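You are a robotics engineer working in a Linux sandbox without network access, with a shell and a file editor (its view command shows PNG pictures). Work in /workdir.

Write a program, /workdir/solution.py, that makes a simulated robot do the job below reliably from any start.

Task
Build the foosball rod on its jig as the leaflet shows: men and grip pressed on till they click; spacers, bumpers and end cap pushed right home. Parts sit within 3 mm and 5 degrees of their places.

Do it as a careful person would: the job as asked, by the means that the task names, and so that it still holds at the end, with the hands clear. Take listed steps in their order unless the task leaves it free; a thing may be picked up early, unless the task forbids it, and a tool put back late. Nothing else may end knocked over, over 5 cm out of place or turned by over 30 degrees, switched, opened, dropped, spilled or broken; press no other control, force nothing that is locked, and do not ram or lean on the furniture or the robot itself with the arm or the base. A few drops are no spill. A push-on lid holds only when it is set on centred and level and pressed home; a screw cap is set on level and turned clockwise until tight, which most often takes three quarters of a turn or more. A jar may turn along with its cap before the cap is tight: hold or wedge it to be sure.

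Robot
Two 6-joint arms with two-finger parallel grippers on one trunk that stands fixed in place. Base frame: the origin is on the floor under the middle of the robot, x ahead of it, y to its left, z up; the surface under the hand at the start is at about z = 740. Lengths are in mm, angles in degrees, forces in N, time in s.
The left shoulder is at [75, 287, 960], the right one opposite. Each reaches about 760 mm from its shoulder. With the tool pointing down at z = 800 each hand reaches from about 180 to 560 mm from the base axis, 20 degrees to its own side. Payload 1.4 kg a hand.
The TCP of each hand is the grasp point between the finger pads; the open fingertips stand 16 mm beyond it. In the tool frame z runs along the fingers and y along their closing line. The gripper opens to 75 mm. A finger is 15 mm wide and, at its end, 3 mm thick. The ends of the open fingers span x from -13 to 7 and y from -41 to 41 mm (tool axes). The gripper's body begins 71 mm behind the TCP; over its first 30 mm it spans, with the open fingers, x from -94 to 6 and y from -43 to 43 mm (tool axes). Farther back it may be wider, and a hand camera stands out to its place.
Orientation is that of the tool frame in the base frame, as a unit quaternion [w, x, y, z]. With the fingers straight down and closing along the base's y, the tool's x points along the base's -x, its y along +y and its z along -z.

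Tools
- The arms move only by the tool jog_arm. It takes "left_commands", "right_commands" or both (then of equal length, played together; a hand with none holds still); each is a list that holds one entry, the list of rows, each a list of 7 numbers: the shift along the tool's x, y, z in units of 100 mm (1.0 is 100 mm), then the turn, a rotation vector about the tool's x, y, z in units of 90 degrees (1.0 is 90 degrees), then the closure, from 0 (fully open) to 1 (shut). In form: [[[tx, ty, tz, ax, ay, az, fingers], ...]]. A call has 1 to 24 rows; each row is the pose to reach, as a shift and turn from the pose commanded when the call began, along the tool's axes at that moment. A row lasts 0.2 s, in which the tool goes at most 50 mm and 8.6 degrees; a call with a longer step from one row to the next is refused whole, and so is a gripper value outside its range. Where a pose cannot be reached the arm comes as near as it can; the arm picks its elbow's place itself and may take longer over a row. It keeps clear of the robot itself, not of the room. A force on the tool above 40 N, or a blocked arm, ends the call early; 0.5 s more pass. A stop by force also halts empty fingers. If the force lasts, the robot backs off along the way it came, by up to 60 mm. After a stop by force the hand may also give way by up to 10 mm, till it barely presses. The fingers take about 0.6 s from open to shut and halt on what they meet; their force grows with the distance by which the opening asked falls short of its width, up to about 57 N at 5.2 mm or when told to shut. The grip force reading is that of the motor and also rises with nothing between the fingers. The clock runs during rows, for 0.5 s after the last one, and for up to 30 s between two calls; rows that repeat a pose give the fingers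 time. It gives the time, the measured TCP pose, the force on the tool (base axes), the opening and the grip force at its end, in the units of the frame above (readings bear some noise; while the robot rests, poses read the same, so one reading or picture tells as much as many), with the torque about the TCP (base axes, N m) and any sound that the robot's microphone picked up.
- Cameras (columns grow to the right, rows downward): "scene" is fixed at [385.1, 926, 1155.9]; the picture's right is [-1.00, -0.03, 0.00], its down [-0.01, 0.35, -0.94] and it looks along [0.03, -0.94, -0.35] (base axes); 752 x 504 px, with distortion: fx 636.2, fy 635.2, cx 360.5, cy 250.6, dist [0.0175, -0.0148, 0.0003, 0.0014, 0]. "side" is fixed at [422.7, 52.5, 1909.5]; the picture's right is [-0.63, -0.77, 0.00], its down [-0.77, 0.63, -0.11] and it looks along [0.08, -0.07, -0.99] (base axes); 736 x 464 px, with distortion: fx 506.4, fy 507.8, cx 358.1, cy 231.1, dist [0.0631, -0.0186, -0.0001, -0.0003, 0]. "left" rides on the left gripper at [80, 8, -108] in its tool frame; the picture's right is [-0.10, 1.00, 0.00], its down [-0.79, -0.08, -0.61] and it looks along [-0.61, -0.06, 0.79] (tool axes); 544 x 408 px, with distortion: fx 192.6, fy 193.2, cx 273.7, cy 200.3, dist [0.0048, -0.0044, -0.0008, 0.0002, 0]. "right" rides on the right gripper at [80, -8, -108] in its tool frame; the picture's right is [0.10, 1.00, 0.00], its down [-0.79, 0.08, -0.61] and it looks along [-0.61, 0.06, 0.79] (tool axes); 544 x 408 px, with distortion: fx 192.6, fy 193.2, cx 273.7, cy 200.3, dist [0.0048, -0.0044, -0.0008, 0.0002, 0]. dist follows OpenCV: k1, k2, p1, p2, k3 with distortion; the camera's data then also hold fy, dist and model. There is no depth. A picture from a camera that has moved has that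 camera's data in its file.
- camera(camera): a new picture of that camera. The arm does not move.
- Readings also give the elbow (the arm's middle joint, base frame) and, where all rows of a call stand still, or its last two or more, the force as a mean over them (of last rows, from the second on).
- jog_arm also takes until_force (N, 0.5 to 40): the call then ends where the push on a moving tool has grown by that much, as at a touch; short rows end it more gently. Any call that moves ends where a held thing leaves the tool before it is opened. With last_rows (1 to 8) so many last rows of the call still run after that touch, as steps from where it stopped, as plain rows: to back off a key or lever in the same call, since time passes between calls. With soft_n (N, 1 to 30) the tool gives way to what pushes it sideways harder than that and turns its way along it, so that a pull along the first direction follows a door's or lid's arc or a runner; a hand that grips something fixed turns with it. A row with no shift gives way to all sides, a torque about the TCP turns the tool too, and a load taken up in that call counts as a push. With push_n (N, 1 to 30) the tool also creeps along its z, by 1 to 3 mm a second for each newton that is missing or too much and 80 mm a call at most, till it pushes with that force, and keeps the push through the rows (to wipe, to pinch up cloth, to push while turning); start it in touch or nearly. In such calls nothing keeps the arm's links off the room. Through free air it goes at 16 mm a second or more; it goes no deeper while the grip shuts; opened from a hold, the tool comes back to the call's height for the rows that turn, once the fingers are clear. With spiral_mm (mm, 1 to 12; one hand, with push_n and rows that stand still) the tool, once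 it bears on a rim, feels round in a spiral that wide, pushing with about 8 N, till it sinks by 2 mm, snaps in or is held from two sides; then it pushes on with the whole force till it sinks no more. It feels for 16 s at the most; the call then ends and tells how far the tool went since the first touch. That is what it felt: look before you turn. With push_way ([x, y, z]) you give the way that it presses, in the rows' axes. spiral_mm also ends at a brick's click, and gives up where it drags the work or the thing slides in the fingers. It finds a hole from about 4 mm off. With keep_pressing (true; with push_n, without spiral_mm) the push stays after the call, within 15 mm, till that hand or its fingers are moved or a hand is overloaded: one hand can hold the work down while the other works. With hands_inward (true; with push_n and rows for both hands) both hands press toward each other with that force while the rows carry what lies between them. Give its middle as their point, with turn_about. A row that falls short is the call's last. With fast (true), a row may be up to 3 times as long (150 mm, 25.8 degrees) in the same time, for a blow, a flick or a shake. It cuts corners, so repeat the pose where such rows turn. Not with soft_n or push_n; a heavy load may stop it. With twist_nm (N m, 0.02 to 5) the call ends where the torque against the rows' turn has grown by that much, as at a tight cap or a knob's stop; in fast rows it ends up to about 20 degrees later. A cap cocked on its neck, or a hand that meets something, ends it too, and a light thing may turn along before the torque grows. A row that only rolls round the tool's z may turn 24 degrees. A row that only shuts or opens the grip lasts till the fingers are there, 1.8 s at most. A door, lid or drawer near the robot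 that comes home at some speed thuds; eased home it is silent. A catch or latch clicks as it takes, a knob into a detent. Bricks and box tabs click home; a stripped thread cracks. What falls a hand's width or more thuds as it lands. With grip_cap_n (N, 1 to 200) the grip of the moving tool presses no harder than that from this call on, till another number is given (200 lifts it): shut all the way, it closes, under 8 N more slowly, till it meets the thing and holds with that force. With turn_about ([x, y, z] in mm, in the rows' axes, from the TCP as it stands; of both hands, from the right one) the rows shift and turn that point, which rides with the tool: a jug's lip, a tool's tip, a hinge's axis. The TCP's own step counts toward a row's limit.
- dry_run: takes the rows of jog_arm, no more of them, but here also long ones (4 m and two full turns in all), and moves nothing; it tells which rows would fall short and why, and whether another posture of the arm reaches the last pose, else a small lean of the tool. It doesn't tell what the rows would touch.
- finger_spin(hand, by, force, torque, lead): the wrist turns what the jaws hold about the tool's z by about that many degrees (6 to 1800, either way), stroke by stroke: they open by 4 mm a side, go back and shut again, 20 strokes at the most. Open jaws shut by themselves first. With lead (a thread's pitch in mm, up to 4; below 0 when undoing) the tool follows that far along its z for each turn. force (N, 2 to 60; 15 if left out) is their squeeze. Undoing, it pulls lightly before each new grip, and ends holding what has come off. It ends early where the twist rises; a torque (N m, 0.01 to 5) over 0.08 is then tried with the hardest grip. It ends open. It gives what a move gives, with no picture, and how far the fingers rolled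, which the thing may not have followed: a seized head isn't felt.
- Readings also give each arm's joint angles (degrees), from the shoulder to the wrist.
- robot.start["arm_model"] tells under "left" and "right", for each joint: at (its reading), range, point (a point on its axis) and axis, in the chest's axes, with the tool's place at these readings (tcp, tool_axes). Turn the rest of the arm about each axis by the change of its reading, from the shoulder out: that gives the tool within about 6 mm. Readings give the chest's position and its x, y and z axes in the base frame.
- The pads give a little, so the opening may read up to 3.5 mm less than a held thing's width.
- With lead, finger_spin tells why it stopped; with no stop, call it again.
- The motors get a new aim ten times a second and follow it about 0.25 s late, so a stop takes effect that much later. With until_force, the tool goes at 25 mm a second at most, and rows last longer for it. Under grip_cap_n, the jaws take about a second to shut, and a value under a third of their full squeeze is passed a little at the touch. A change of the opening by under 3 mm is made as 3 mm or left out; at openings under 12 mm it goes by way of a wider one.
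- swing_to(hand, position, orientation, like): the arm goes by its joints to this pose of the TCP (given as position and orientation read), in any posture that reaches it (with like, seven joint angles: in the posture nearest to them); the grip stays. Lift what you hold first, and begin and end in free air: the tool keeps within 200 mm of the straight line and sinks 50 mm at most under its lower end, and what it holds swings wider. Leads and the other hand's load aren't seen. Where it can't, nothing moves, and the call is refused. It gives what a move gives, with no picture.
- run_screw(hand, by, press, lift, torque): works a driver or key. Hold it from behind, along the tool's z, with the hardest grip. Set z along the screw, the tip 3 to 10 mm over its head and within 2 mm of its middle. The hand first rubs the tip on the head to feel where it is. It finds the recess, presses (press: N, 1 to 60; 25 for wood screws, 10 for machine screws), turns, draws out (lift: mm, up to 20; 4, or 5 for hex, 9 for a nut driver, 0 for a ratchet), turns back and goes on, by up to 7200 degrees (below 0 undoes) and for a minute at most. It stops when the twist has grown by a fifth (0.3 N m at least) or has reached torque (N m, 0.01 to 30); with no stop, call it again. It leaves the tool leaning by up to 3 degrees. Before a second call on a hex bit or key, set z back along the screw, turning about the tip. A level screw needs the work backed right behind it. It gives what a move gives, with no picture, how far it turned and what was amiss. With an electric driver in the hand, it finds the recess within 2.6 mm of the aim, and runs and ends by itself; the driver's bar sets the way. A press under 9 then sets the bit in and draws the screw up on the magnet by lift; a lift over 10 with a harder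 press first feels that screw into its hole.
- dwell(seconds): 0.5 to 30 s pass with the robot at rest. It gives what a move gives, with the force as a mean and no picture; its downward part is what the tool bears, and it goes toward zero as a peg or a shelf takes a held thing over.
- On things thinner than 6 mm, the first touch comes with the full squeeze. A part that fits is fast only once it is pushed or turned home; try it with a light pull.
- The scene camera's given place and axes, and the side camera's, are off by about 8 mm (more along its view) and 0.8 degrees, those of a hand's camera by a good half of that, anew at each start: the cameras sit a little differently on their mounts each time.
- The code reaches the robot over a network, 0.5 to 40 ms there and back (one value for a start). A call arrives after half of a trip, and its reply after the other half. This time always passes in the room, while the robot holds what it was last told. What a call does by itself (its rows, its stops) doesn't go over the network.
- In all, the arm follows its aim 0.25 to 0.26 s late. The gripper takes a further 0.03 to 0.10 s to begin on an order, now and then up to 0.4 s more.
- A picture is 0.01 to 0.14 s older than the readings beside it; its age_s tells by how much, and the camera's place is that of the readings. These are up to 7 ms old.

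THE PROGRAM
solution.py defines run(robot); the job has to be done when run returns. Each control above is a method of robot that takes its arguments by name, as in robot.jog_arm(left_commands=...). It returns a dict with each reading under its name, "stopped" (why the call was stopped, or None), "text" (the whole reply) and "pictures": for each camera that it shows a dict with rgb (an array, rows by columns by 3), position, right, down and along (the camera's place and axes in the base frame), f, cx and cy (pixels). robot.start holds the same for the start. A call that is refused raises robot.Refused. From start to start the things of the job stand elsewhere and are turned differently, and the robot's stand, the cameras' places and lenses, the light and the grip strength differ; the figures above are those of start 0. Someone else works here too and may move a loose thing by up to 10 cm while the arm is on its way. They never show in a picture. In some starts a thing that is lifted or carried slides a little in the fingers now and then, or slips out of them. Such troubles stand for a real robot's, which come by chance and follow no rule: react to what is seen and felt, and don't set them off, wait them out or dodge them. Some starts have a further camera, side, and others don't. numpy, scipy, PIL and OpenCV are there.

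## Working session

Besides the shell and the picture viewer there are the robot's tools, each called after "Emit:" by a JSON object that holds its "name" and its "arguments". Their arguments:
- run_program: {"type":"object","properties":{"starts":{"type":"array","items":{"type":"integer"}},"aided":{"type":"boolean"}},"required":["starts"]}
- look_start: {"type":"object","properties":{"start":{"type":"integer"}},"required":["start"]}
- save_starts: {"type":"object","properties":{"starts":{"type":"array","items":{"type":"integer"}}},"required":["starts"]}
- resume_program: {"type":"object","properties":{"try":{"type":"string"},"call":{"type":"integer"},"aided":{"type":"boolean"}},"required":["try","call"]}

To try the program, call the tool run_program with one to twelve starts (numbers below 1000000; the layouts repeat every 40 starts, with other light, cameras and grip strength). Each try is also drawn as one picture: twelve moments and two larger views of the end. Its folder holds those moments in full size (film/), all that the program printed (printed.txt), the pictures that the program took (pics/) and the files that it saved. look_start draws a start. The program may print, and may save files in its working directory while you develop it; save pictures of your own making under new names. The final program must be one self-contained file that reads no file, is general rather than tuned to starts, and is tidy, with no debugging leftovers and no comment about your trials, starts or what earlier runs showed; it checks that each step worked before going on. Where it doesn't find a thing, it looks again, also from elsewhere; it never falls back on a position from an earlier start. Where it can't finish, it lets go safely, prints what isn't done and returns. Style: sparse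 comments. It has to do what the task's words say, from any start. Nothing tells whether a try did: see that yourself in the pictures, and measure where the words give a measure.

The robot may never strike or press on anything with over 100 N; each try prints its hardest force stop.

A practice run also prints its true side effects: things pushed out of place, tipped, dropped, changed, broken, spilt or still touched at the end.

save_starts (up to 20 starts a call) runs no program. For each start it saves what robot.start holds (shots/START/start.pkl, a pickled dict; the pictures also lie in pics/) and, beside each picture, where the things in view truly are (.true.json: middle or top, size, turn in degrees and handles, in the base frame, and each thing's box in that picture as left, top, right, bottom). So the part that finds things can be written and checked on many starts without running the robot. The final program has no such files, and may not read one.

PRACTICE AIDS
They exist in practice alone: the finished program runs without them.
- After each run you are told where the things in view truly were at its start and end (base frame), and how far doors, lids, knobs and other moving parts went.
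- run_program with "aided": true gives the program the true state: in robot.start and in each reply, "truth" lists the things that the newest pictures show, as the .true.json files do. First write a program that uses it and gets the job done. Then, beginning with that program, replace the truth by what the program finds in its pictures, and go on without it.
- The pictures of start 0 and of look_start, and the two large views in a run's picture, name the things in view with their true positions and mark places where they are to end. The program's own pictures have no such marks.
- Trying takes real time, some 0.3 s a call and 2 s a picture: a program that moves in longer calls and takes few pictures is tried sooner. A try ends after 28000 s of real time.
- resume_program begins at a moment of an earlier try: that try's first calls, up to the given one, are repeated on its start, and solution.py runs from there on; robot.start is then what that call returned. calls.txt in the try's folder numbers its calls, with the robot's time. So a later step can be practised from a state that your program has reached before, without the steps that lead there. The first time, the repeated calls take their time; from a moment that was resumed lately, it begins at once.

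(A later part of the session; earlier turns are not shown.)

Emit:
{"name": "run_program", "arguments": {"starts": [212,219,213,193,185,186,187,188,189,190,191,192]}}

```text
start 212: the program ran to its end; ended at 994 s after 699 calls; force stops 0; side effects: none; picture: runs/038_start212/film.png
truly, at the start (base frame, mm): plain man shell middle [392.0, 220.0, 747.0], turned -93.0 degrees; plain man shell middle [353.0, 114.0, 747.0], turned 175.0 degrees; plain man shell middle [524.0, 309.0, 747.0], turned -150.0 degrees; plain man shell middle [395.0, 5.0, 747.0], turned -96.0 degrees; plain man shell middle [372.0, -55.0, 747.0], turned -87.0 degrees; spare foosball rod middle [629.0, -80.0, 770.0], turned 0.0 degrees; spacer ring middle [360.0, 285.0, 769.0], turned 180.0 degrees; rod bumper middle [360.0, 340.0, 769.0], turned -28.0 degrees; rod end cap middle [424.0, 315.0, 768.0], turned 90.0 degrees; spacer ring middle [373.0, -460.0, 758.0], turned 13.0 degrees; rod bumper middle [360.0, -500.0, 769.0], turned 24.0 degrees; striped man shell middle [398.0, -125.0, 747.0], turned -87.0 degrees; striped man shell middle [389.0, -191.0, 747.0], turned -82.0 degrees; striped man shell middle [399.0, -252.0, 747.0], turned -89.0 degrees; striped man shell middle [522.0, -495.0, 747.0], turned -72.0 degrees; striped man shell middle [355.0, -346.0, 747.0], turned 45.0 degrees
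truly, at the end (base frame, mm): plain man shell middle [527.0, 160.0, 781.0], turned -90.0 degrees; plain man shell middle [527.0, 40.0, 781.0], turned -90.0 degrees; plain man shell middle [527.0, -80.0, 781.0], turned -90.0 degrees; plain man shell middle [528.0, -320.0, 781.0], turned -90.0 degrees; plain man shell middle [528.0, -200.0, 781.0], turned -90.0 degrees; spare foosball rod middle [545.0, -79.0, 788.0], turned -180.0 degrees; spacer ring middle [544.0, 182.0, 787.0], turned -180.0 degrees; rod bumper middle [544.0, 197.0, 787.0], turned -180.0 degrees; rod end cap middle [544.0, 379.0, 787.0], turned 180.0 degrees; spacer ring middle [545.0, -340.0, 787.0], turned -180.0 degrees; rod bumper middle [546.0, -355.0, 787.0], turned 0.0 degrees; striped man shell middle [527.0, 40.0, 795.0], turned -90.0 degrees; striped man shell middle [528.0, -200.0, 795.0], turned -90.0 degrees; striped man shell middle [527.0, -80.0, 795.0], turned -90.0 degrees; striped man shell middle [528.0, -320.0, 795.0], turned -90.0 degrees; striped man shell middle [527.0, 160.0, 795.0], turned -90.0 degrees
Trouble with the plain shells: the plain shell isn't where it was expected.
== end 699 t=994.4 cpu=86

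start 219: the program ran to its end; ended at 1084 s after 720 calls; force stops 0; side effects: none; picture: runs/038_start219/film.png
truly, at the start (base frame, mm): plain man shell middle [550.0, 455.0, 747.0], turned 5.0 degrees; plain man shell middle [450.0, 263.0, 747.0], turned 42.0 degrees; plain man shell middle [539.0, 197.0, 747.0], turned 174.0 degrees; plain man shell middle [490.0, 88.0, 747.0], turned -94.0 degrees; plain man shell middle [493.0, 9.0, 747.0], turned -84.0 degrees; spare foosball rod middle [729.0, -30.0, 770.0], turned 0.0 degrees; spacer ring middle [460.0, 335.0, 769.0], turned 180.0 degrees; rod bumper middle [460.0, 390.0, 769.0], turned -28.0 degrees; rod end cap middle [485.0, 354.0, 756.0], turned -173.0 degrees; spacer ring middle [460.0, -395.0, 769.0], turned 0.0 degrees; rod bumper middle [460.0, -418.0, 757.0], turned -88.0 degrees; striped man shell middle [484.0, -65.0, 747.0], turned -106.0 degrees; striped man shell middle [490.0, -139.0, 747.0], turned -90.0 degrees; striped man shell middle [488.0, -206.0, 747.0], turned 81.0 degrees; striped man shell middle [631.0, -408.0, 747.0], turned -152.0 degrees; striped man shell middle [484.0, -316.0, 747.0], turned -86.0 degrees
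truly, at the end (base frame, mm): plain man shell middle [627.0, 210.0, 781.0], turned -90.0 degrees; plain man shell middle [628.0, -150.0, 781.0], turned -90.0 degrees; plain man shell middle [627.0, -30.0, 781.0], turned -90.0 degrees; plain man shell middle [627.0, 90.0, 781.0], turned -90.0 degrees; plain man shell middle [628.0, -270.0, 781.0], turned -90.0 degrees; spare foosball rod middle [645.0, -29.0, 788.0], turned 179.0 degrees; spacer ring middle [644.0, 232.0, 787.0], turned -180.0 degrees; rod bumper middle [644.0, 248.0, 787.0], turned -180.0 degrees; rod end cap middle [644.0, 430.0, 787.0], turned -180.0 degrees; spacer ring middle [646.0, -290.0, 787.0], turned 0.0 degrees; rod bumper middle [646.0, -305.0, 787.0], turned 0.0 degrees; striped man shell middle [627.0, 210.0, 795.0], turned -90.0 degrees; striped man shell middle [627.0, -30.0, 795.0], turned -90.0 degrees; striped man shell middle [627.0, 90.0, 795.0], turned -90.0 degrees; striped man shell middle [628.0, -270.0, 795.0], turned -90.0 degrees; striped man shell middle [628.0, -150.0, 795.0], turned -90.0 degrees
Trouble with the plain shells: the plain shell can't be made out in the hand.
== end 720 t=1083.8 cpu=102

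start 213: the program ran to its end; ended at 1500 s after 1012 calls; force stops 0; side effects: none; picture: runs/038_start213/film.png
truly, at the start (base frame, mm): plain man shell middle [479.0, 457.0, 747.0], turned -47.0 degrees; plain man shell middle [430.0, 178.0, 747.0], turned 110.0 degrees; plain man shell middle [362.0, 386.0, 747.0], turned -176.0 degrees; plain man shell middle [443.0, 70.0, 747.0], turned -90.0 degrees; plain man shell middle [443.0, 5.0, 747.0], turned -90.0 degrees; spare foosball rod middle [679.0, -30.0, 770.0], turned 0.0 degrees; spacer ring middle [410.0, 335.0, 769.0], turned 180.0 degrees; rod bumper middle [410.0, 390.0, 769.0], turned -28.0 degrees; rod end cap middle [474.0, 365.0, 768.0], turned 90.0 degrees; spacer ring middle [410.0, -395.0, 769.0], turned 0.0 degrees; rod bumper middle [410.0, -450.0, 769.0], turned 24.0 degrees; striped man shell middle [443.0, -65.0, 747.0], turned -90.0 degrees; striped man shell middle [443.0, -130.0, 747.0], turned -90.0 degrees; striped man shell middle [443.0, -195.0, 747.0], turned -90.0 degrees; striped man shell middle [440.0, -256.0, 747.0], turned 108.0 degrees; striped man shell middle [602.0, -377.0, 747.0], turned -142.0 degrees
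truly, at the end (base frame, mm): plain man shell middle [577.0, 90.0, 781.0], turned -90.0 degrees; plain man shell middle [577.0, -30.0, 781.0], turned -90.0 degrees; plain man shell middle [578.0, 210.0, 781.0], turned -90.0 degrees; plain man shell middle [577.0, -270.0, 781.0], turned -90.0 degrees; plain man shell middle [577.0, -150.0, 781.0], turned -90.0 degrees; spare foosball rod middle [595.0, -29.0, 788.0], turned 0.0 degrees; spacer ring middle [596.0, 233.0, 787.0], turned 180.0 degrees; rod bumper middle [596.0, 248.0, 787.0], turned 180.0 degrees; rod end cap middle [474.0, 365.0, 768.0], turned 90.0 degrees; spacer ring middle [594.0, -290.0, 787.0], turned 0.0 degrees; rod bumper middle [600.0, -479.0, 750.0], turned -133.0 degrees; striped man shell middle [578.0, 210.0, 795.0], turned -90.0 degrees; striped man shell middle [577.0, -30.0, 795.0], turned -90.0 degrees; striped man shell middle [577.0, -150.0, 795.0], turned -89.0 degrees; striped man shell middle [577.0, 90.0, 795.0], turned -90.0 degrees; striped man shell middle [577.0, -270.0, 795.0], turned -90.0 degrees
Trouble with the plain shells: the plain shell slipped out of the hand.
Trouble with the plain shells: the plain shell isn't where it was expected.
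Trouble with the right bumper: the bumper sticks on the rod's end.
Trouble with the right bumper: the bumper sticks on the rod's end.
Trouble with the right bumper: the bumper sticks on the rod's end.
Trouble with the right bumper: the bumper sticks on the rod's end.
Trouble with the right bumper: the bumper sticks on the rod's end.
Trouble with the right bumper: the bumper sticks on the rod's end.
Trouble with the right bumper: the bumper sticks on the rod's end.
Trouble with the right bumper: the bumper sticks on the rod's end.
Not done: the right bumper, the left end cap, the right grip, the last check
== end 1012 t=1499.7 cpu=124

start 193: the program ran to its end; ended at 1209 s after 847 calls; force stops 0; side effects: none; picture: runs/038_start193/film.png
truly, at the start (base frame, mm): plain man shell middle [518.0, 247.0, 747.0], turned -103.0 degrees; plain man shell middle [543.0, 102.0, 747.0], turned -67.0 degrees; plain man shell middle [679.0, 363.0, 747.0], turned 56.0 degrees; plain man shell middle [523.0, 15.0, 747.0], turned -86.0 degrees; plain man shell middle [551.0, -54.0, 747.0], turned -92.0 degrees; spare foosball rod middle [779.0, -80.0, 770.0], turned 0.0 degrees; spacer ring middle [510.0, 285.0, 769.0], turned 180.0 degrees; rod bumper middle [541.0, 322.0, 758.0], turned -3.0 degrees; rod end cap middle [574.0, 315.0, 768.0], turned 90.0 degrees; spacer ring middle [510.0, -450.0, 769.0], turned 7.0 degrees; rod bumper middle [510.0, -500.0, 769.0], turned 24.0 degrees; striped man shell middle [530.0, -175.0, 747.0], turned -83.0 degrees; striped man shell middle [545.0, -327.0, 747.0], turned -88.0 degrees; striped man shell middle [520.0, -262.0, 747.0], turned 95.0 degrees; striped man shell middle [702.0, -483.0, 747.0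], turned -10.0 degrees; striped man shell middle [583.0, -382.0, 747.0], turned -89.0 degrees
truly, at the end (base frame, mm): plain man shell middle [677.0, 40.0, 781.0], turned -90.0 degrees; plain man shell middle [677.0, 160.0, 781.0], turned -90.0 degrees; plain man shell middle [677.0, -80.0, 781.0], turned -90.0 degrees; plain man shell middle [677.0, -320.0, 781.0], turned -90.0 degrees; plain man shell middle [677.0, -200.0, 781.0], turned -90.0 degrees; spare foosball rod middle [695.0, -79.0, 788.0], turned 0.0 degrees; spacer ring middle [695.0, 182.0, 787.0], turned 180.0 degrees; rod bumper middle [695.0, 198.0, 787.0], turned 180.0 degrees; rod end cap middle [695.0, 379.0, 787.0], turned 180.0 degrees; spacer ring middle [694.0, -340.0, 787.0], turned 0.0 degrees; rod bumper middle [694.0, -355.0, 787.0], turned 0.0 degrees; striped man shell middle [677.0, -80.0, 795.0], turned -91.0 degrees; striped man shell middle [677.0, -200.0, 795.0], turned -91.0 degrees; striped man shell middle [677.0, 160.0, 795.0], turned -89.0 degrees; striped man shell middle [677.0, 40.0, 795.0], turned -90.0 degrees; striped man shell middle [677.0, -320.0, 795.0], turned -90.0 degrees
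Trouble with the striped shells: the striped shell isn't where it was expected.
Trouble with the striped shells: the striped shell slipped out of the hand.
== end 847 t=1208.8 cpu=105

start 185: the program ran to its end; ended at 998 s after 695 calls; force stops 0; side effects: none; picture: runs/038_start185/film.png
truly, at the start (base frame, mm): plain man shell middle [481.0, 449.0, 747.0], turned 70.0 degrees; plain man shell middle [346.0, 260.0, 747.0], turned -98.0 degrees; plain man shell middle [332.0, 191.0, 747.0], turned -100.0 degrees; plain man shell middle [342.0, 118.0, 747.0], turned -94.0 degrees; plain man shell middle [331.0, -2.0, 747.0], turned -95.0 degrees; spare foosball rod middle [579.0, 20.0, 770.0], turned 0.0 degrees; spacer ring middle [310.0, 385.0, 769.0], turned 180.0 degrees; rod bumper middle [310.0, 440.0, 769.0], turned -28.0 degrees; rod end cap middle [374.0, 415.0, 768.0], turned 90.0 degrees; spacer ring middle [339.0, -393.0, 749.0], turned 143.0 degrees; rod bumper middle [310.0, -400.0, 769.0], turned 24.0 degrees; striped man shell middle [348.0, -57.0, 747.0], turned -87.0 degrees; striped man shell middle [512.0, -320.0, 747.0], turned 103.0 degrees; striped man shell middle [332.0, -138.0, 747.0], turned 90.0 degrees; striped man shell middle [335.0, -202.0, 747.0], turned -84.0 degrees; striped man shell middle [338.0, -268.0, 747.0], turned -97.0 degrees
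truly, at the end (base frame, mm): plain man shell middle [477.0, -100.0, 781.0], turned -90.0 degrees; plain man shell middle [477.0, 140.0, 781.0], turned -90.0 degrees; plain man shell middle [477.0, 260.0, 781.0], turned -90.0 degrees; plain man shell middle [477.0, 20.0, 781.0], turned -90.0 degrees; plain man shell middle [478.0, -220.0, 781.0], turned -90.0 degrees; spare foosball rod middle [495.0, 21.0, 788.0], turned -180.0 degrees; spacer ring middle [495.0, 282.0, 787.0], turned -180.0 degrees; rod bumper middle [494.0, 297.0, 787.0], turned -180.0 degrees; rod end cap middle [494.0, 479.0, 787.0], turned -180.0 degrees; spacer ring middle [496.0, -240.0, 787.0], turned 0.0 degrees; rod bumper middle [496.0, -256.0, 787.0], turned 0.0 degrees; striped man shell middle [477.0, 140.0, 795.0], turned -90.0 degrees; striped man shell middle [477.0, 260.0, 795.0], turned -90.0 degrees; striped man shell middle [477.0, 20.0, 795.0], turned -90.0 degrees; striped man shell middle [477.0, -100.0, 795.0], turned -90.0 degrees; striped man shell middle [478.0, -220.0, 795.0], turned -90.0 degrees
Trouble with the plain shells: the plain shell isn't where it was expected.
== end 695 t=998.3 cpu=88

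start 186: the program ran to its end; ended at 894 s after 627 calls; force stops 0; side effects: none; picture: runs/038_start186/film.png
truly, at the start (base frame, mm): plain man shell middle [350.0, 366.0, 747.0], turned -90.0 degrees; plain man shell middle [350.0, 313.0, 747.0], turned -98.0 degrees; plain man shell middle [446.0, 441.0, 747.0], turned -60.0 degrees; plain man shell middle [330.0, 137.0, 747.0], turned -86.0 degrees; plain man shell middle [322.0, 192.0, 747.0], turned 94.0 degrees; spare foosball rod middle [579.0, 70.0, 770.0], turned 0.0 degrees; spacer ring middle [310.0, 435.0, 769.0], turned 180.0 degrees; rod bumper middle [310.0, 490.0, 769.0], turned -28.0 degrees; rod end cap middle [374.0, 465.0, 768.0], turned 90.0 degrees; spacer ring middle [332.0, -316.0, 758.0], turned 164.0 degrees; rod bumper middle [310.0, -350.0, 769.0], turned 24.0 degrees; striped man shell middle [331.0, 50.0, 747.0], turned -80.0 degrees; striped man shell middle [333.0, -47.0, 747.0], turned -88.0 degrees; striped man shell middle [344.0, -115.0, 747.0], turned -87.0 degrees; striped man shell middle [334.0, -216.0, 747.0], turned -96.0 degrees; striped man shell middle [497.0, -300.0, 747.0], turned -174.0 degrees
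truly, at the end (base frame, mm): plain man shell middle [477.0, 190.0, 781.0], turned -90.0 degrees; plain man shell middle [477.0, 310.0, 781.0], turned -90.0 degrees; plain man shell middle [478.0, -50.0, 781.0], turned -90.0 degrees; plain man shell middle [477.0, 70.0, 781.0], turned -90.0 degrees; plain man shell middle [478.0, -170.0, 781.0], turned -90.0 degrees; spare foosball rod middle [495.0, 71.0, 788.0], turned -180.0 degrees; spacer ring middle [495.0, 332.0, 787.0], turned 180.0 degrees; rod bumper middle [495.0, 348.0, 787.0], turned 179.0 degrees; rod end cap middle [494.0, 530.0, 787.0], turned 180.0 degrees; spacer ring middle [496.0, -190.0, 787.0], turned -180.0 degrees; rod bumper middle [496.0, -205.0, 787.0], turned -180.0 degrees; striped man shell middle [477.0, 190.0, 795.0], turned -90.0 degrees; striped man shell middle [477.0, 310.0, 795.0], turned -90.0 degrees; striped man shell middle [477.0, 70.0, 795.0], turned -90.0 degrees; striped man shell middle [478.0, -50.0, 795.0], turned -90.0 degrees; striped man shell middle [478.0, -170.0, 795.0], turned -90.0 degrees
== end 627 t=894.0 cpu=81

start 187: the program ran to its end; ended at 1074 s after 720 calls; force stops 0; side effects: none; picture: runs/038_start187/film.png
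truly, at the start (base frame, mm): plain man shell middle [498.0, 442.0, 747.0], turned 137.0 degrees; plain man shell middle [335.0, 242.0, 747.0], turned 134.0 degrees; plain man shell middle [536.0, 352.0, 747.0], turned -95.0 degrees; plain man shell middle [382.0, 144.0, 747.0], turned -83.0 degrees; plain man shell middle [374.0, 71.0, 747.0], turned 108.0 degrees; spare foosball rod middle [629.0, 20.0, 770.0], turned 0.0 degrees; spacer ring middle [360.0, 385.0, 769.0], turned 180.0 degrees; rod bumper middle [468.0, 458.0, 754.0], turned 4.0 degrees; rod end cap middle [401.0, 402.0, 756.0], turned 177.0 degrees; spacer ring middle [360.0, -345.0, 769.0], turned 0.0 degrees; rod bumper middle [361.0, -368.0, 757.0], turned -75.0 degrees; striped man shell middle [381.0, -23.0, 747.0], turned -79.0 degrees; striped man shell middle [383.0, -88.0, 747.0], turned -92.0 degrees; striped man shell middle [380.0, -141.0, 747.0], turned -90.0 degrees; striped man shell middle [337.0, -438.0, 747.0], turned 38.0 degrees; striped man shell middle [364.0, -245.0, 747.0], turned 180.0 degrees
truly, at the end (base frame, mm): plain man shell middle [527.0, -100.0, 781.0], turned -90.0 degrees; plain man shell middle [527.0, 260.0, 781.0], turned -90.0 degrees; plain man shell middle [527.0, 20.0, 781.0], turned -90.0 degrees; plain man shell middle [527.0, 140.0, 781.0], turned -90.0 degrees; plain man shell middle [527.0, -220.0, 781.0], turned -90.0 degrees; spare foosball rod middle [545.0, 21.0, 788.0], turned 180.0 degrees; spacer ring middle [545.0, 282.0, 787.0], turned 180.0 degrees; rod bumper middle [545.0, 298.0, 787.0], turned 0.0 degrees; rod end cap middle [545.0, 479.0, 787.0], turned 179.0 degrees; spacer ring middle [544.0, -240.0, 787.0], turned 0.0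 degrees; rod bumper middle [544.0, -255.0, 787.0], turned 0.0 degrees; striped man shell middle [527.0, 260.0, 795.0], turned -90.0 degrees; striped man shell middle [527.0, 140.0, 795.0], turned -90.0 degrees; striped man shell middle [527.0, -100.0, 795.0], turned -90.0 degrees; striped man shell middle [527.0, 20.0, 795.0], turned -90.0 degrees; striped man shell middle [527.0, -220.0, 795.0], turned -90.0 degrees
== end 720 t=1074.0 cpu=86

start 188: the program ran to its end; ended at 1060 s after 757 calls; force stops 0; side effects: none; picture: runs/038_start188/film.png
truly, at the start (base frame, mm): plain man shell middle [495.0, 249.0, 747.0], turned -77.0 degrees; plain man shell middle [454.0, 403.0, 747.0], turned 45.0 degrees; plain man shell middle [332.0, 105.0, 747.0], turned -75.0 degrees; plain man shell middle [345.0, 29.0, 747.0], turned -92.0 degrees; plain man shell middle [326.0, -42.0, 747.0], turned -75.0 degrees; spare foosball rod middle [579.0, -80.0, 770.0], turned 0.0 degrees; spacer ring middle [310.0, 285.0, 769.0], turned 180.0 degrees; rod bumper middle [335.0, 322.0, 758.0], turned -36.0 degrees; rod end cap middle [374.0, 315.0, 768.0], turned -180.0 degrees; spacer ring middle [310.0, -445.0, 769.0], turned 0.0 degrees; rod bumper middle [346.0, -509.0, 758.0], turned -157.0 degrees; striped man shell middle [321.0, -129.0, 747.0], turned -83.0 degrees; striped man shell middle [326.0, -189.0, 747.0], turned 87.0 degrees; striped man shell middle [306.0, -259.0, 747.0], turned 99.0 degrees; striped man shell middle [482.0, -519.0, 747.0], turned 3.0 degrees; striped man shell middle [294.0, -366.0, 747.0], turned -1.0 degrees
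truly, at the end (base frame, mm): plain man shell middle [477.0, 40.0, 781.0], turned -90.0 degrees; plain man shell middle [477.0, 160.0, 781.0], turned -90.0 degrees; plain man shell middle [477.0, -80.0, 781.0], turned -90.0 degrees; plain man shell middle [478.0, -200.0, 781.0], turned -90.0 degrees; plain man shell middle [478.0, -320.0, 781.0], turned -90.0 degrees; spare foosball rod middle [495.0, -79.0, 788.0], turned -180.0 degrees; spacer ring middle [495.0, 182.0, 787.0], turned 0.0 degrees; rod bumper middle [494.0, 197.0, 787.0], turned 0.0 degrees; rod end cap middle [494.0, 380.0, 787.0], turned 0.0 degrees; spacer ring middle [496.0, -340.0, 787.0], turned 0.0 degrees; rod bumper middle [496.0, -355.0, 787.0], turned -179.0 degrees; striped man shell middle [477.0, -80.0, 795.0], turned -90.0 degrees; striped man shell middle [477.0, 160.0, 795.0], turned -90.0 degrees; striped man shell middle [477.0, 40.0, 795.0], turned -90.0 degrees; striped man shell middle [478.0, -200.0, 795.0], turned -90.0 degrees; striped man shell middle [478.0, -320.0, 795.0], turned -90.0 degrees
== end 757 t=1060.5 cpu=93

start 189: the program ran to its end; ended at 1384 s after 946 calls; force stops 0; side effects: none; picture: runs/038_start189/film.png
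truly, at the start (base frame, mm): plain man shell middle [611.0, 592.0, 747.0], turned -53.0 degrees; plain man shell middle [602.0, 463.0, 747.0], turned 100.0 degrees; plain man shell middle [484.0, 323.0, 747.0], turned -85.0 degrees; plain man shell middle [490.0, 222.0, 747.0], turned -104.0 degrees; plain man shell middle [484.0, 160.0, 747.0], turned -88.0 degrees; spare foosball rod middle [729.0, 120.0, 770.0], turned 0.0 degrees; spacer ring middle [460.0, 485.0, 769.0], turned 180.0 degrees; rod bumper middle [460.0, 520.0, 768.0], turned -83.0 degrees; rod end cap middle [524.0, 515.0, 768.0], turned 90.0 degrees; spacer ring middle [460.0, -245.0, 769.0], turned 0.0 degrees; rod bumper middle [460.0, -300.0, 769.0], turned 24.0 degrees; striped man shell middle [496.0, 83.0, 747.0], turned -102.0 degrees; striped man shell middle [483.0, -17.0, 747.0], turned -98.0 degrees; striped man shell middle [490.0, -130.0, 747.0], turned -139.0 degrees; striped man shell middle [637.0, -296.0, 747.0], turned 141.0 degrees; striped man shell middle [417.0, -318.0, 747.0], turned -179.0 degrees
truly, at the end (base frame, mm): plain man shell middle [627.0, -119.0, 781.0], turned -90.0 degrees; plain man shell middle [627.0, 1.0, 781.0], turned -90.0 degrees; plain man shell middle [627.0, 241.0, 781.0], turned -90.0 degrees; plain man shell middle [627.0, 361.0, 781.0], turned -90.0 degrees; plain man shell middle [627.0, 121.0, 781.0], turned -90.0 degrees; spare foosball rod middle [645.0, 121.0, 788.0], turned 180.0 degrees; spacer ring middle [645.0, 382.0, 787.0], turned 180.0 degrees; rod bumper middle [645.0, 397.0, 787.0], turned 180.0 degrees; rod end cap middle [645.0, 580.0, 787.0], turned 180.0 degrees; spacer ring middle [644.0, -140.0, 787.0], turned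 0.0 degrees; rod bumper middle [644.0, -155.0, 787.0], turned 0.0 degrees; striped man shell middle [627.0, 241.0, 795.0], turned -90.0 degrees; striped man shell middle [627.0, 0.0, 795.0], turned -90.0 degrees; striped man shell middle [627.0, 120.0, 795.0], turned -89.0 degrees; striped man shell middle [627.0, 360.0, 795.0], turned -90.0 degrees; striped man shell middle [627.0, -120.0, 795.0], turned -89.0 degrees
Trouble with the plain shells: the plain shell isn't where it was expected.
Trouble with the left bumper: the bumper isn't where it was expected.
Trouble with the right grip: the grip is the wrong way round.
Trouble with the right grip: the grip is the wrong way round.
== end 946 t=1384.0 cpu=120

start 190: the program ran to its end; ended at 920 s after 611 calls; force stops 0; side effects: none; picture: runs/038_start190/film.png
truly, at the start (base frame, mm): plain man shell middle [486.0, 479.0, 747.0], turned 2.0 degrees; plain man shell middle [427.0, 555.0, 747.0], turned -10.0 degrees; plain man shell middle [360.0, 262.0, 747.0], turned -21.0 degrees; plain man shell middle [393.0, 157.0, 747.0], turned -83.0 degrees; plain man shell middle [386.0, 93.0, 747.0], turned -97.0 degrees; spare foosball rod middle [629.0, 70.0, 770.0], turned 0.0 degrees; spacer ring middle [361.0, 433.0, 769.0], turned -41.0 degrees; rod bumper middle [376.0, 461.0, 758.0], turned -8.0 degrees; rod end cap middle [424.0, 465.0, 768.0], turned 90.0 degrees; spacer ring middle [376.0, -312.0, 758.0], turned 16.0 degrees; rod bumper middle [360.0, -350.0, 769.0], turned 24.0 degrees; striped man shell middle [374.0, 33.0, 747.0], turned -96.0 degrees; striped man shell middle [357.0, -50.0, 747.0], turned 77.0 degrees; striped man shell middle [573.0, -296.0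, 747.0], turned -13.0 degrees; striped man shell middle [385.0, -160.0, 747.0], turned -93.0 degrees; striped man shell middle [384.0, -225.0, 747.0], turned -90.0 degrees
truly, at the end (base frame, mm): plain man shell middle [527.0, 70.0, 781.0], turned -90.0 degrees; plain man shell middle [527.0, -50.0, 781.0], turned -90.0 degrees; plain man shell middle [527.0, 190.0, 781.0], turned -90.0 degrees; plain man shell middle [527.0, 310.0, 781.0], turned -90.0 degrees; plain man shell middle [528.0, -170.0, 781.0], turned -90.0 degrees; spare foosball rod middle [545.0, 71.0, 788.0], turned -180.0 degrees; spacer ring middle [544.0, 332.0, 787.0], turned -1.0 degrees; rod bumper middle [544.0, 348.0, 787.0], turned -180.0 degrees; rod end cap middle [544.0, 530.0, 787.0], turned 179.0 degrees; spacer ring middle [546.0, -191.0, 787.0], turned 0.0 degrees; rod bumper middle [546.0, -206.0, 787.0], turned -180.0 degrees; striped man shell middle [527.0, 310.0, 795.0], turned -89.0 degrees; striped man shell middle [527.0, 70.0, 795.0], turned -90.0 degrees; striped man shell middle [527.0, 190.0, 795.0], turned -89.0 degrees; striped man shell middle [527.0, -50.0, 795.0], turned -90.0 degrees; striped man shell middle [528.0, -170.0, 795.0], turned -90.0 degrees
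Trouble with the striped shells: the striped shell isn't where it was expected.
== end 611 t=920.1 cpu=80

start 191: the program ran to its end; ended at 1025 s after 714 calls; force stops 0; side effects: none; picture: runs/038_start191/film.png
truly, at the start (base frame, mm): plain man shell middle [358.0, 446.0, 747.0], turned -160.0 degrees; plain man shell middle [536.0, 262.0, 747.0], turned 101.0 degrees; plain man shell middle [389.0, 186.0, 747.0], turned -134.0 degrees; plain man shell middle [393.0, 25.0, 747.0], turned -106.0 degrees; plain man shell middle [379.0, -53.0, 747.0], turned -89.0 degrees; spare foosball rod middle [629.0, -80.0, 770.0], turned 0.0 degrees; spacer ring middle [360.0, 285.0, 769.0], turned 180.0 degrees; rod bumper middle [360.0, 321.0, 769.0], turned -88.0 degrees; rod end cap middle [424.0, 315.0, 768.0], turned 90.0 degrees; spacer ring middle [360.0, -445.0, 769.0], turned 0.0 degrees; rod bumper middle [362.0, -469.0, 760.0], turned -98.0 degrees; striped man shell middle [395.0, -118.0, 747.0], turned -88.0 degrees; striped man shell middle [372.0, -193.0, 747.0], turned 95.0 degrees; striped man shell middle [374.0, -247.0, 747.0], turned -91.0 degrees; striped man shell middle [398.0, -339.0, 747.0], turned 47.0 degrees; striped man shell middle [530.0, -445.0, 747.0], turned -118.0 degrees
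truly, at the end (base frame, mm): plain man shell middle [527.0, 160.0, 781.0], turned -90.0 degrees; plain man shell middle [527.0, -80.0, 781.0], turned -90.0 degrees; plain man shell middle [527.0, 40.0, 781.0], turned -90.0 degrees; plain man shell middle [527.0, -200.0, 781.0], turned -90.0 degrees; plain man shell middle [528.0, -320.0, 781.0], turned -90.0 degrees; spare foosball rod middle [545.0, -79.0, 788.0], turned -180.0 degrees; spacer ring middle [544.0, 182.0, 787.0], turned -180.0 degrees; rod bumper middle [544.0, 198.0, 787.0], turned -180.0 degrees; rod end cap middle [544.0, 379.0, 787.0], turned 180.0 degrees; spacer ring middle [546.0, -341.0, 787.0], turned -180.0 degrees; rod bumper middle [546.0, -356.0, 787.0], turned 0.0 degrees; striped man shell middle [528.0, -320.0, 795.0], turned -89.0 degrees; striped man shell middle [527.0, 40.0, 795.0], turned -90.0 degrees; striped man shell middle [527.0, -200.0, 795.0], turned -90.0 degrees; striped man shell middle [527.0, 160.0, 795.0], turned -90.0 degrees; striped man shell middle [527.0, -80.0, 795.0], turned -90.0 degrees
Trouble with the right bumper: the bumper sticks on the rod's end.
== end 714 t=1024.5 cpu=89

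start 192: the program ran to its end; ended at 1691 s after 1120 calls; force stops 0; side effects: none; picture: runs/038_start192/film.png
truly, at the start (base frame, mm): plain man shell middle [503.0, 195.0, 747.0], turned 149.0 degrees; plain man shell middle [679.0, 383.0, 747.0], turned 9.0 degrees; plain man shell middle [417.0, 172.0, 747.0], turned 178.0 degrees; plain man shell middle [476.0, 44.0, 747.0], turned -106.0 degrees; plain man shell middle [474.0, -44.0, 747.0], turned -97.0 degrees; spare foosball rod middle [729.0, -80.0, 770.0], turned 0.0 degrees; spacer ring middle [460.0, 285.0, 769.0], turned 180.0 degrees; rod bumper middle [460.0, 340.0, 769.0], turned -28.0 degrees; rod end cap middle [524.0, 315.0, 768.0], turned 90.0 degrees; spacer ring middle [462.0, -461.0, 758.0], turned 0.0 degrees; rod bumper middle [460.0, -500.0, 769.0], turned 24.0 degrees; striped man shell middle [483.0, -130.0, 747.0], turned -91.0 degrees; striped man shell middle [498.0, -183.0, 747.0], turned -88.0 degrees; striped man shell middle [618.0, -434.0, 747.0], turned -113.0 degrees; striped man shell middle [480.0, -259.0, 747.0], turned -107.0 degrees; striped man shell middle [615.0, -562.0, 747.0], turned 13.0 degrees
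truly, at the end (base frame, mm): plain man shell middle [628.0, -201.0, 781.0], turned -90.0 degrees; plain man shell middle [627.0, -81.0, 781.0], turned -90.0 degrees; plain man shell middle [627.0, 39.0, 781.0], turned -90.0 degrees; plain man shell middle [627.0, 159.0, 781.0], turned -90.0 degrees; plain man shell middle [628.0, -320.0, 781.0], turned -90.0 degrees; spare foosball rod middle [645.0, -81.0, 788.0], turned -180.0 degrees; spacer ring middle [645.0, 180.0, 787.0], turned -180.0 degrees; rod bumper middle [645.0, 195.0, 787.0], turned 180.0 degrees; rod end cap middle [524.0, 315.0, 768.0], turned 90.0 degrees; spacer ring middle [646.0, -344.0, 787.0], turned 0.0 degrees; rod bumper middle [582.0, -590.0, 754.0], turned 179.0 degrees; striped man shell middle [627.0, 39.0, 795.0], turned -89.0 degrees; striped man shell middle [628.0, -201.0, 795.0], turned -90.0 degrees; striped man shell middle [627.0, -81.0, 795.0], turned -90.0 degrees; striped man shell middle [628.0, -321.0, 795.0], turned -89.0 degrees; striped man shell middle [627.0, 159.0, 795.0], turned -90.0 degrees
Trouble with the right bumper: the bumper isn't where it was expected.
Trouble with the right bumper: a bumper wasn't found.
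Trouble with the right bumper: a bumper wasn't found.
Trouble with the right bumper: a bumper wasn't found.
Trouble with the right bumper: a bumper wasn't found.
Trouble with the right bumper: a bumper wasn't found.
Trouble with the right bumper: a bumper wasn't found.
Trouble with the right bumper: a bumper wasn't found.
Trouble with the right bumper: a bumper wasn't found.
Trouble with the right bumper: the hand doesn't get where it should.
Not done: the right bumper, the left end cap, the right grip, the last check
== end 1120 t=1691.1 cpu=191
```

```bash
cd /workdir; ls; wc -l src/*.py; grep -v "^    travel\|^    settle\|look right\|look left\|   shell \[\|   tube \[\|TRUE" runs/038_start213/log.txt | cut -c1-220 | tail -150
```

```text
build.py
crop.py
dev
mont.py
pics
runs
shots
solution.py
src
src_bak_023
src_bak_023b
src_bak_026
src_bak_027
src_bak_032
src_bak_034
src_bak_035
src_bak_036
src_bak_038
src_old1
start0
v
   162 src/a_base.py
   293 src/b_vision.py
    96 src/c_shapes.py
   236 src/d_arm.py
   197 src/e_plan.py
   360 src/f_find.py
   278 src/g_job.py
   635 src/h_steps.py
  2257 total
    [pic 564]    in hand 0 0.77 63 [ 0.2 -0.   0.2 -0.  -1.6  0. ] 0.77 0.77 0.77 0.78 0.78
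    [pic 566]    in hand 0 0.78 62 [ 0.2 -0.   0.2  0.  -1.5 -0. ] 0.78 0.78 0.77 0.78 0.78
TAP [0.5 0. ] [0. 0.]
    [pic 571]    in hand 0 0.76 62 [ 0.1 -0.   0.2 -0.  -2.1 -0. ] 0.76 0.76 0.76
    before [0.1 0.  0.5] [ 0.01 -1.   -0.01]
    enter 2.5 4.4 [2.17 3.97 1.59] 24.1 
    bore [-1.6 -1.4  6.3] [-2.7 -0.  16.3]
    enter 5.5 18.5 [-0.77  1.71  0.4 ] 26.6 
RESULT [-0.1  2.2 29.4] True
    drive 0.0 12 177.6 [ 0.7  0.6  1.2 -0.6  1.2] [ 1.1   1.46 -0.26] 26.6 
    drive 3.0 8 176.2 [ 0.4  0.5  1.  -0.2  1.2] [-1.06  2.62  0.2 ] 26.6 
    drive 6.0 8 173.6 [ 0.5  0.1  0.9 -0.2  0.9] [0.41 6.4  1.79] 26.6 
    drive 9.0 8 168.7 [ 0.4  0.6  0.5 -0.   0.9] [1.05 8.88 0.18] 26.6 
    drive 7.9 16 152.8 [ 0.7  0.3  0.8 -0.2  0.8] [-0.38  6.91  0.29] 26.6 
    drive 5.9 32 123.1 [ 0.7  0.4  0.8 -0.1  0.8] [0.11 6.3  0.19] 26.6 
    drive 5.3 45 81.4 [ 1.1  0.6  0.8 -0.4  0.7] [0.69 5.09 0.59] 26.6 
    drive 4.1 45 39.2 [ 0.7  0.4  0.7 -0.2  1. ] [-0.23  4.1  -0.41] 26.6 
    drive 3.1 39 4.0 [ 0.7  0.8  0.9 -0.5  1. ] [ 1.86  3.67 -0.11] 26.6 
    drive 2.7 5 3.3 [ 0.6  0.4  0.8 -0.3  0.8] [-0.06  2.47 -0.03] 26.6 
    drive 5.7 5 2.8 [ 0.5  0.6  0.5 -0.4  0.8] [-0.06  4.97  0.27] 26.6 
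    drive 8.7 5 2.0 [ 0.1  0.4  0.4 -0.4  0.7] [-0.14  8.32  0.76] 26.6 
    drive 11.7 5 0.7 [-0.6  0.7  0.3 -0.5  0.4] [ 2.38 11.24 -0.4 ] 26.6 
    drive 14 5 -0.8 [-0.5  0.7  0.2 -0.1  0.2] [ 0.24 13.71  1.24] 26.3 
    refind 0.65 66 [-0.2  1.1 -0.3  0.3  0.1 -0. ]
    left at [ -0.2 276.1  47.1] True
== checkpoint 592 t=831.4 cpu=83
bumper at [-185. -420.   29.] [ 0.  1. -0.] right grasp 106 cost 1.1
    [pic 594]    travel [ 1.8 -0.1 -0.6 -0.2 -0.5  0. ]
    refind 0.70 80 [-0.5 -0.6  0.  -0.6 -0.  -1.2]
    refind 0.69 92 [ 0.2 -0.2  0.2 -2.5 -1.4  0.4]
    gripped 27.4 0 [-2.  -0.  -2.7  0.   2.7 -0.5]
    [pic 605]    in hand 0 0.81 52 [ 0.8 -0.1  4.  -0.  -0.9 -0. ] 0.81 0.81 0.79 0.79 0.79
    [pic 607]    in hand 0 0.80 59 [-0.  -0.   0.2  0.  -0.6 -0. ] 0.80 0.80 0.80 0.80 0.80
TAP [0. 0.] [0. 0.]
    [pic 612]    in hand 0 0.67 59 [-0.  -0.1  0.3  0.  -0.1 -0. ] 0.67 0.67 0.68
    before [-0.1 -1.   2.9] [-0.01  1.    0.01]
    [pic 614]    in hand 0 0.68 59 [-0.  -0.   0.2  0.  -0.4 -0. ] 0.68 0.68 0.67
    before [-0.4 -0.9  0.3] [0.01 1.   0.  ]
    enter 2.5 3.8 [-0.15 -2.7  -1.19] 24.1 
    bore [-1.2  1.6  5.1] [-1.9  0.6 15.1]
    enter 5.5 3.4 [ 1.48 -7.03 -0.69] 24.1 
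    enter 9.0 8.4 [ 0.54 -9.41 -0.68] 24.4 
    [pic 619]    in hand 0 0.81 50 [-0.3 -0.1 -1.6 -0.   1.6  0. ] 0.81 0.81 0.80 0.82 0.82
TAP [1. 0.] [-0.9  0.3]
    [pic 624]    in hand 0 0.74 52 [-0.4 -0.1 -1.7  0.   1.2 -0. ] 0.74 0.73 0.74
    before [-0.8 -0.5 -0.8] [0.01 1.   0.  ]
    [pic 628]    in hand 0 0.73 52 [-0.4 -0.1 -1.7  0.   1.2 -0. ] 0.73 0.72 0.73
    before [ 0.5 -1.   0.9] [0.01 1.   0.  ]
    [pic 630]    in hand 0 0.74 52 [-0.4 -0.1 -1.7  0.   1.2 -0. ] 0.74 0.74 0.74
    before [ 0.5 -1.2  0.9] [0.01 1.   0.  ]
    enter 2.5 12.9 [ 1.4  -0.22 -0.6 ] 26.6 
    bore [ 1.  -2.2 13. ] [ 0.1 -0.9 23. ]
    enter 5.5 14.2 [-0.16 -3.2  -0.69] 26.6 
RESULT [ 1.6 -1.4 25.7] True
    drive 0.0 12 186.2 [ 1.3  0.4 -1.3  0.2 -1.3] [ 0.02 -1.64 -0.01] 26.6 
    drive 3.0 8 185.6 [ 1.2 -0.3 -1.  -0.2 -0.6] [-0.45 -3.29  0.81] 26.6 
    drive 6.0 8 184.4 [ 0.9 -0.6 -0.7 -0.2 -0.6] [-0.2  -6.    0.51] 26.6 
    drive 9.0 8 183.2 [ 0.3 -0.7 -0.7 -0.1 -0.8] [-0.44 -8.29  0.62] 26.6 
Trouble with the right bumper: the bumper sticks on the rod's end.
== checkpoint 638 t=897.5 cpu=85
missing []
    refind 0.73 73 [-0.4  1.1 -0.3  0.  -0.   0. ]
    refind 0.75 80 [-0.   1.9 -0.   0.  -0.   0. ]
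    gripped 27.0 0 [ 1.1  0.2 -1.1 -0.   0.2  0.1]
    drive 0.0 12 188.9 [-0.   0.2 -1.3 -0.1 -1.1] [ 0.85 -1.79  0.06] 27.0 
    drive 3.0 8 185.8 [-0.1 -0.7 -0.7  0.2 -0.6] [-1.44 -2.47  1.31] 27.0 
    drive 6.0 8 184.1 [-0.4 -0.9 -0.7  0.2 -0.8] [-2.67 -4.16  0.11] 27.0 
    drive 9.0 8 183.6 [-0.2 -1.1 -0.6  0.1 -0.7] [-0.94 -8.48  2.82] 27.0 
Trouble with the right bumper: the bumper sticks on the rod's end.
== checkpoint 671 t=947.8 cpu=88
    rod 0.49 1475 [-0.5 -0.5 -0.6 -0.   0.5  0.1] pins 0 0 0.00 at [-0.5 -0.5 -0.1 -0.   0.5  0.1]
missing []
    refind 0.75 72 [-0.4  0.8 -0.3  0.  -0.   0. ]
    refind 0.71 81 [ 0.   3.4 -0.   0.  -0.   0. ]
    gripped 26.6 0 [ 0.9  0.5 -1.8  0.6  0.4  0.3]
    drive 0.0 12 188.1 [-0.   0.7 -1.3  0.  -1.1] [ 1.56 -2.22 -0.63] 26.6 
    drive 3.0 8 184.9 [ 0.2 -0.1 -0.8 -0.1 -0.5] [-0.05 -3.3   1.01] 26.6 
    drive 6.0 8 184.1 [-0.7  0.1 -0.7  0.2 -0.6] [ 0.3  -6.11  0.11] 26.6 
    drive 9.0 8 183.1 [-1.4 -0.4 -0.7  0.3 -0.6] [ 0.65 -8.91  0.02] 26.6 
Trouble with the right bumper: the bumper sticks on the rod's end.
== checkpoint 712 t=1010.6 cpu=92
    rod 0.49 1479 [-0.6 -0.5 -0.6 -0.   0.4  0.1] pins 0 0 0.00 at [-0.6 -0.5 -0.1 -0.   0.4  0.1]
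missing []
    refind 0.72 81 [-0.6 -0.6 -0.3  0.   0.   0. ]
    refind 0.74 81 [ 0.   3.6 -0.   0.  -0.   0. ]
    gripped 26.6 0 [ 1.5  0.1 -1.8  0.2  0.4  0.2]
    drive 0.0 12 187.8 [ 0.1  0.5 -1.1 -0.1 -0.9] [ 1.07 -1.98 -0.41] 26.6 
    drive 3.0 8 184.6 [ 0.2 -0.6 -0.5  0.2 -0.7] [-0.95 -3.08  1.91] 26.6 
    drive 6.0 8 183.4 [ 0.2 -0.4 -0.8  0.3 -0.9] [ 0.5  -6.01  0.41] 26.6 
    drive 9.0 8 182.3 [-0.1 -0.5 -0.8  0.6 -0.6] [-0.35 -9.19  1.02] 26.6 
Trouble with the right bumper: the bumper sticks on the rod's end.
== checkpoint 752 t=1072.7 cpu=95
    rod 0.49 1455 [-0.5 -0.4 -0.6 -0.   0.6  0.2] pins 0 0 0.00 at [-0.5 -0.4 -0.1 -0.   0.6  0.2]
missing []
    refind 0.71 70 [-0.5 -0.2 -0.3  0.  -0.  -0. ]
    refind 0.73 81 [-0.   2.5 -0.   0.  -0.   0. ]
    gripped 26.6 0 [ 0.6  0.2 -1.   0.4  0.5 -0.1]
    drive 0.0 12 188.8 [-0.3  0.2 -1.3 -0.5 -0.9] [ 1.46 -1.72 -0.26] 26.6 
    drive 3.0 8 185.5 [-0.3 -0.3 -0.5  0.1 -0.5] [ 0.25 -2.9   1.11] 26.6 
    drive 6.0 8 184.9 [-1.1 -0.4 -0.4 -0.  -0.8] [-0.01 -6.5  -0.29] 26.6 
    drive 9.0 8 183.0 [-2.1 -1.1 -0.9  0.5 -0.7] [-1.04 -7.89 -1.38] 26.6 
Trouble with the right bumper: the bumper sticks on the rod's end.
== checkpoint 794 t=1136.6 cpu=99
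    rod 0.49 1468 [-0.5 -0.6 -0.6 -0.   0.5  0.1] pins 0 0 0.00 at [-0.5 -0.6 -0.1 -0.   0.5  0.1]
missing []
    refind 0.69 81 [-0.6  0.5 -0.4  0.1 -0.  -0. ]
    refind 0.71 86 [-0.   3.3 -0.   0.1  0.   0. ]
    gripped 27.0 0 [ 0.5 -1.2 -0.9  0.3  0.4  0.1]
    drive 0.0 12 188.5 [-0.4  0.4 -1.3 -0.2 -0.9] [ 1.4  -2.16 -0.3 ] 27.0 
    drive 3.0 8 186.4 [-0.5  0.3 -0.8  0.1 -0.7] [ 1.61 -5.23  1.31] 27.0 
    drive 6.0 8 184.2 [-1.5 -0.2 -0.9  0.1 -0.7] [ 0.7  -5.91  0.31] 26.6 
    drive 9.0 8 182.9 [-1.4 -0.6 -0.8  0.7 -0.5] [-1.04 -8.18  0.62] 26.6 
Trouble with the right bumper: the bumper sticks on the rod's end.
== checkpoint 833 t=1198.0 cpu=103
    rod 0.49 1477 [-0.5 -0.6 -0.6 -0.   0.5  0.1] pins 0 0 0.00 at [-0.5 -0.6 -0.1 -0.   0.5  0.1]
missing []
    refind 0.70 83 [-0.7 -0.4 -0.4  0.   0.   0. ]
    refind 0.71 82 [-0.   2.4 -0.   0.  -0.   0. ]
    gripped 26.6 0 [ 0.7  0.6 -1.9  0.1  0.3  0. ]
    drive 0.0 12 190.1 [-0.   0.4 -1.4 -0.2 -1. ] [ 1.4  -1.9   0.14] 26.6 
    drive 3.0 8 187.8 [ 1.   0.3 -0.8  0.2 -0.6] [ 2.12 -4.54 -0.09] 26.6 
    drive 6.0 8 186.1 [-0.7 -0.2 -0.6  0.3 -0.7] [-0.2  -6.1  -0.29] 26.6 
    drive 9.0 8 185.6 [-0.9 -0.8 -0.9  0.2 -0.8] [  1.43 -10.12   0.72] 26.6 
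Trouble with the right bumper: the bumper sticks on the rod's end.
== checkpoint 874 t=1260.3 cpu=106
    rod 0.49 1486 [-0.5 -0.5 -0.6 -0.   0.5  0.1] pins 0 0 0.00 at [-0.5 -0.5 -0.1 -0.   0.5  0.1]
missing []
    refind 0.68 76 [-0.6 -1.3 -0.4  0.1 -0.   0. ]
    refind 0.69 83 [-0.1  2.9 -0.1  0.1 -0.   0. ]
    gripped 26.6 0 [ 1.4 -1.  -1.6 -0.   0.1 -0.4]
    drive 0.0 12 189.6 [-0.3  0.8 -1.2 -0.3 -0.9] [ 0.99 -2.11 -0.27] 26.6 
    drive 3.0 8 186.0 [-0.6  0.  -0.3  0.3 -0.7] [-0.63 -1.89  0.6 ] 26.6 
    drive 6.0 8 185.2 [-0.8  0.1 -0.7  0.  -0.8] [ 1.1  -5.72  0.61] 26.6 
    drive 9.0 8 185.0 [-1.3 -0.5 -0.8  0.1 -0.9] [  0.03 -10.     0.72] 26.6 
Trouble with the right bumper: the bumper sticks on the rod's end.
== checkpoint 913 t=1321.4 cpu=109
    rod 0.49 1475 [-0.5 -0.5 -0.6  0.   0.5  0.2] pins 0 0 0.00 at [-0.5 -0.5 -0.1  0.   0.5  0.2]
   gone bumper [  -4. -474.   45.] 0.02
   threaded bumper -1 442.0 -0.40 fit 0.05 -6.4
missing []
shove bumper at [   6. -448.   10.] [  19. -448.    0.] [-1.  0.  0.] 50 right [-75.   0.   0.   0.   0.   0.] 3.0
   threaded bumper -1 444.0 -0.35 fit 0.03 -1.1
missing []
== checkpoint 976 t=1433.6 cpu=119
shove bumper at [   6. -448.   10.] [  18. -455.    0.] [-0.9  0.5  0. ] 50 right [-65.  38.   0.   0.   0.   0.] 2.8
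   threaded bumper -1 444.0 -0.34 fit 0.04 -1.2
missing []
== checkpoint 1012 t=1499.7 cpu=124
Not done: the right bumper, the left end cap, the right grip, the last check
== end 1012 t=1499.7 cpu=124
```

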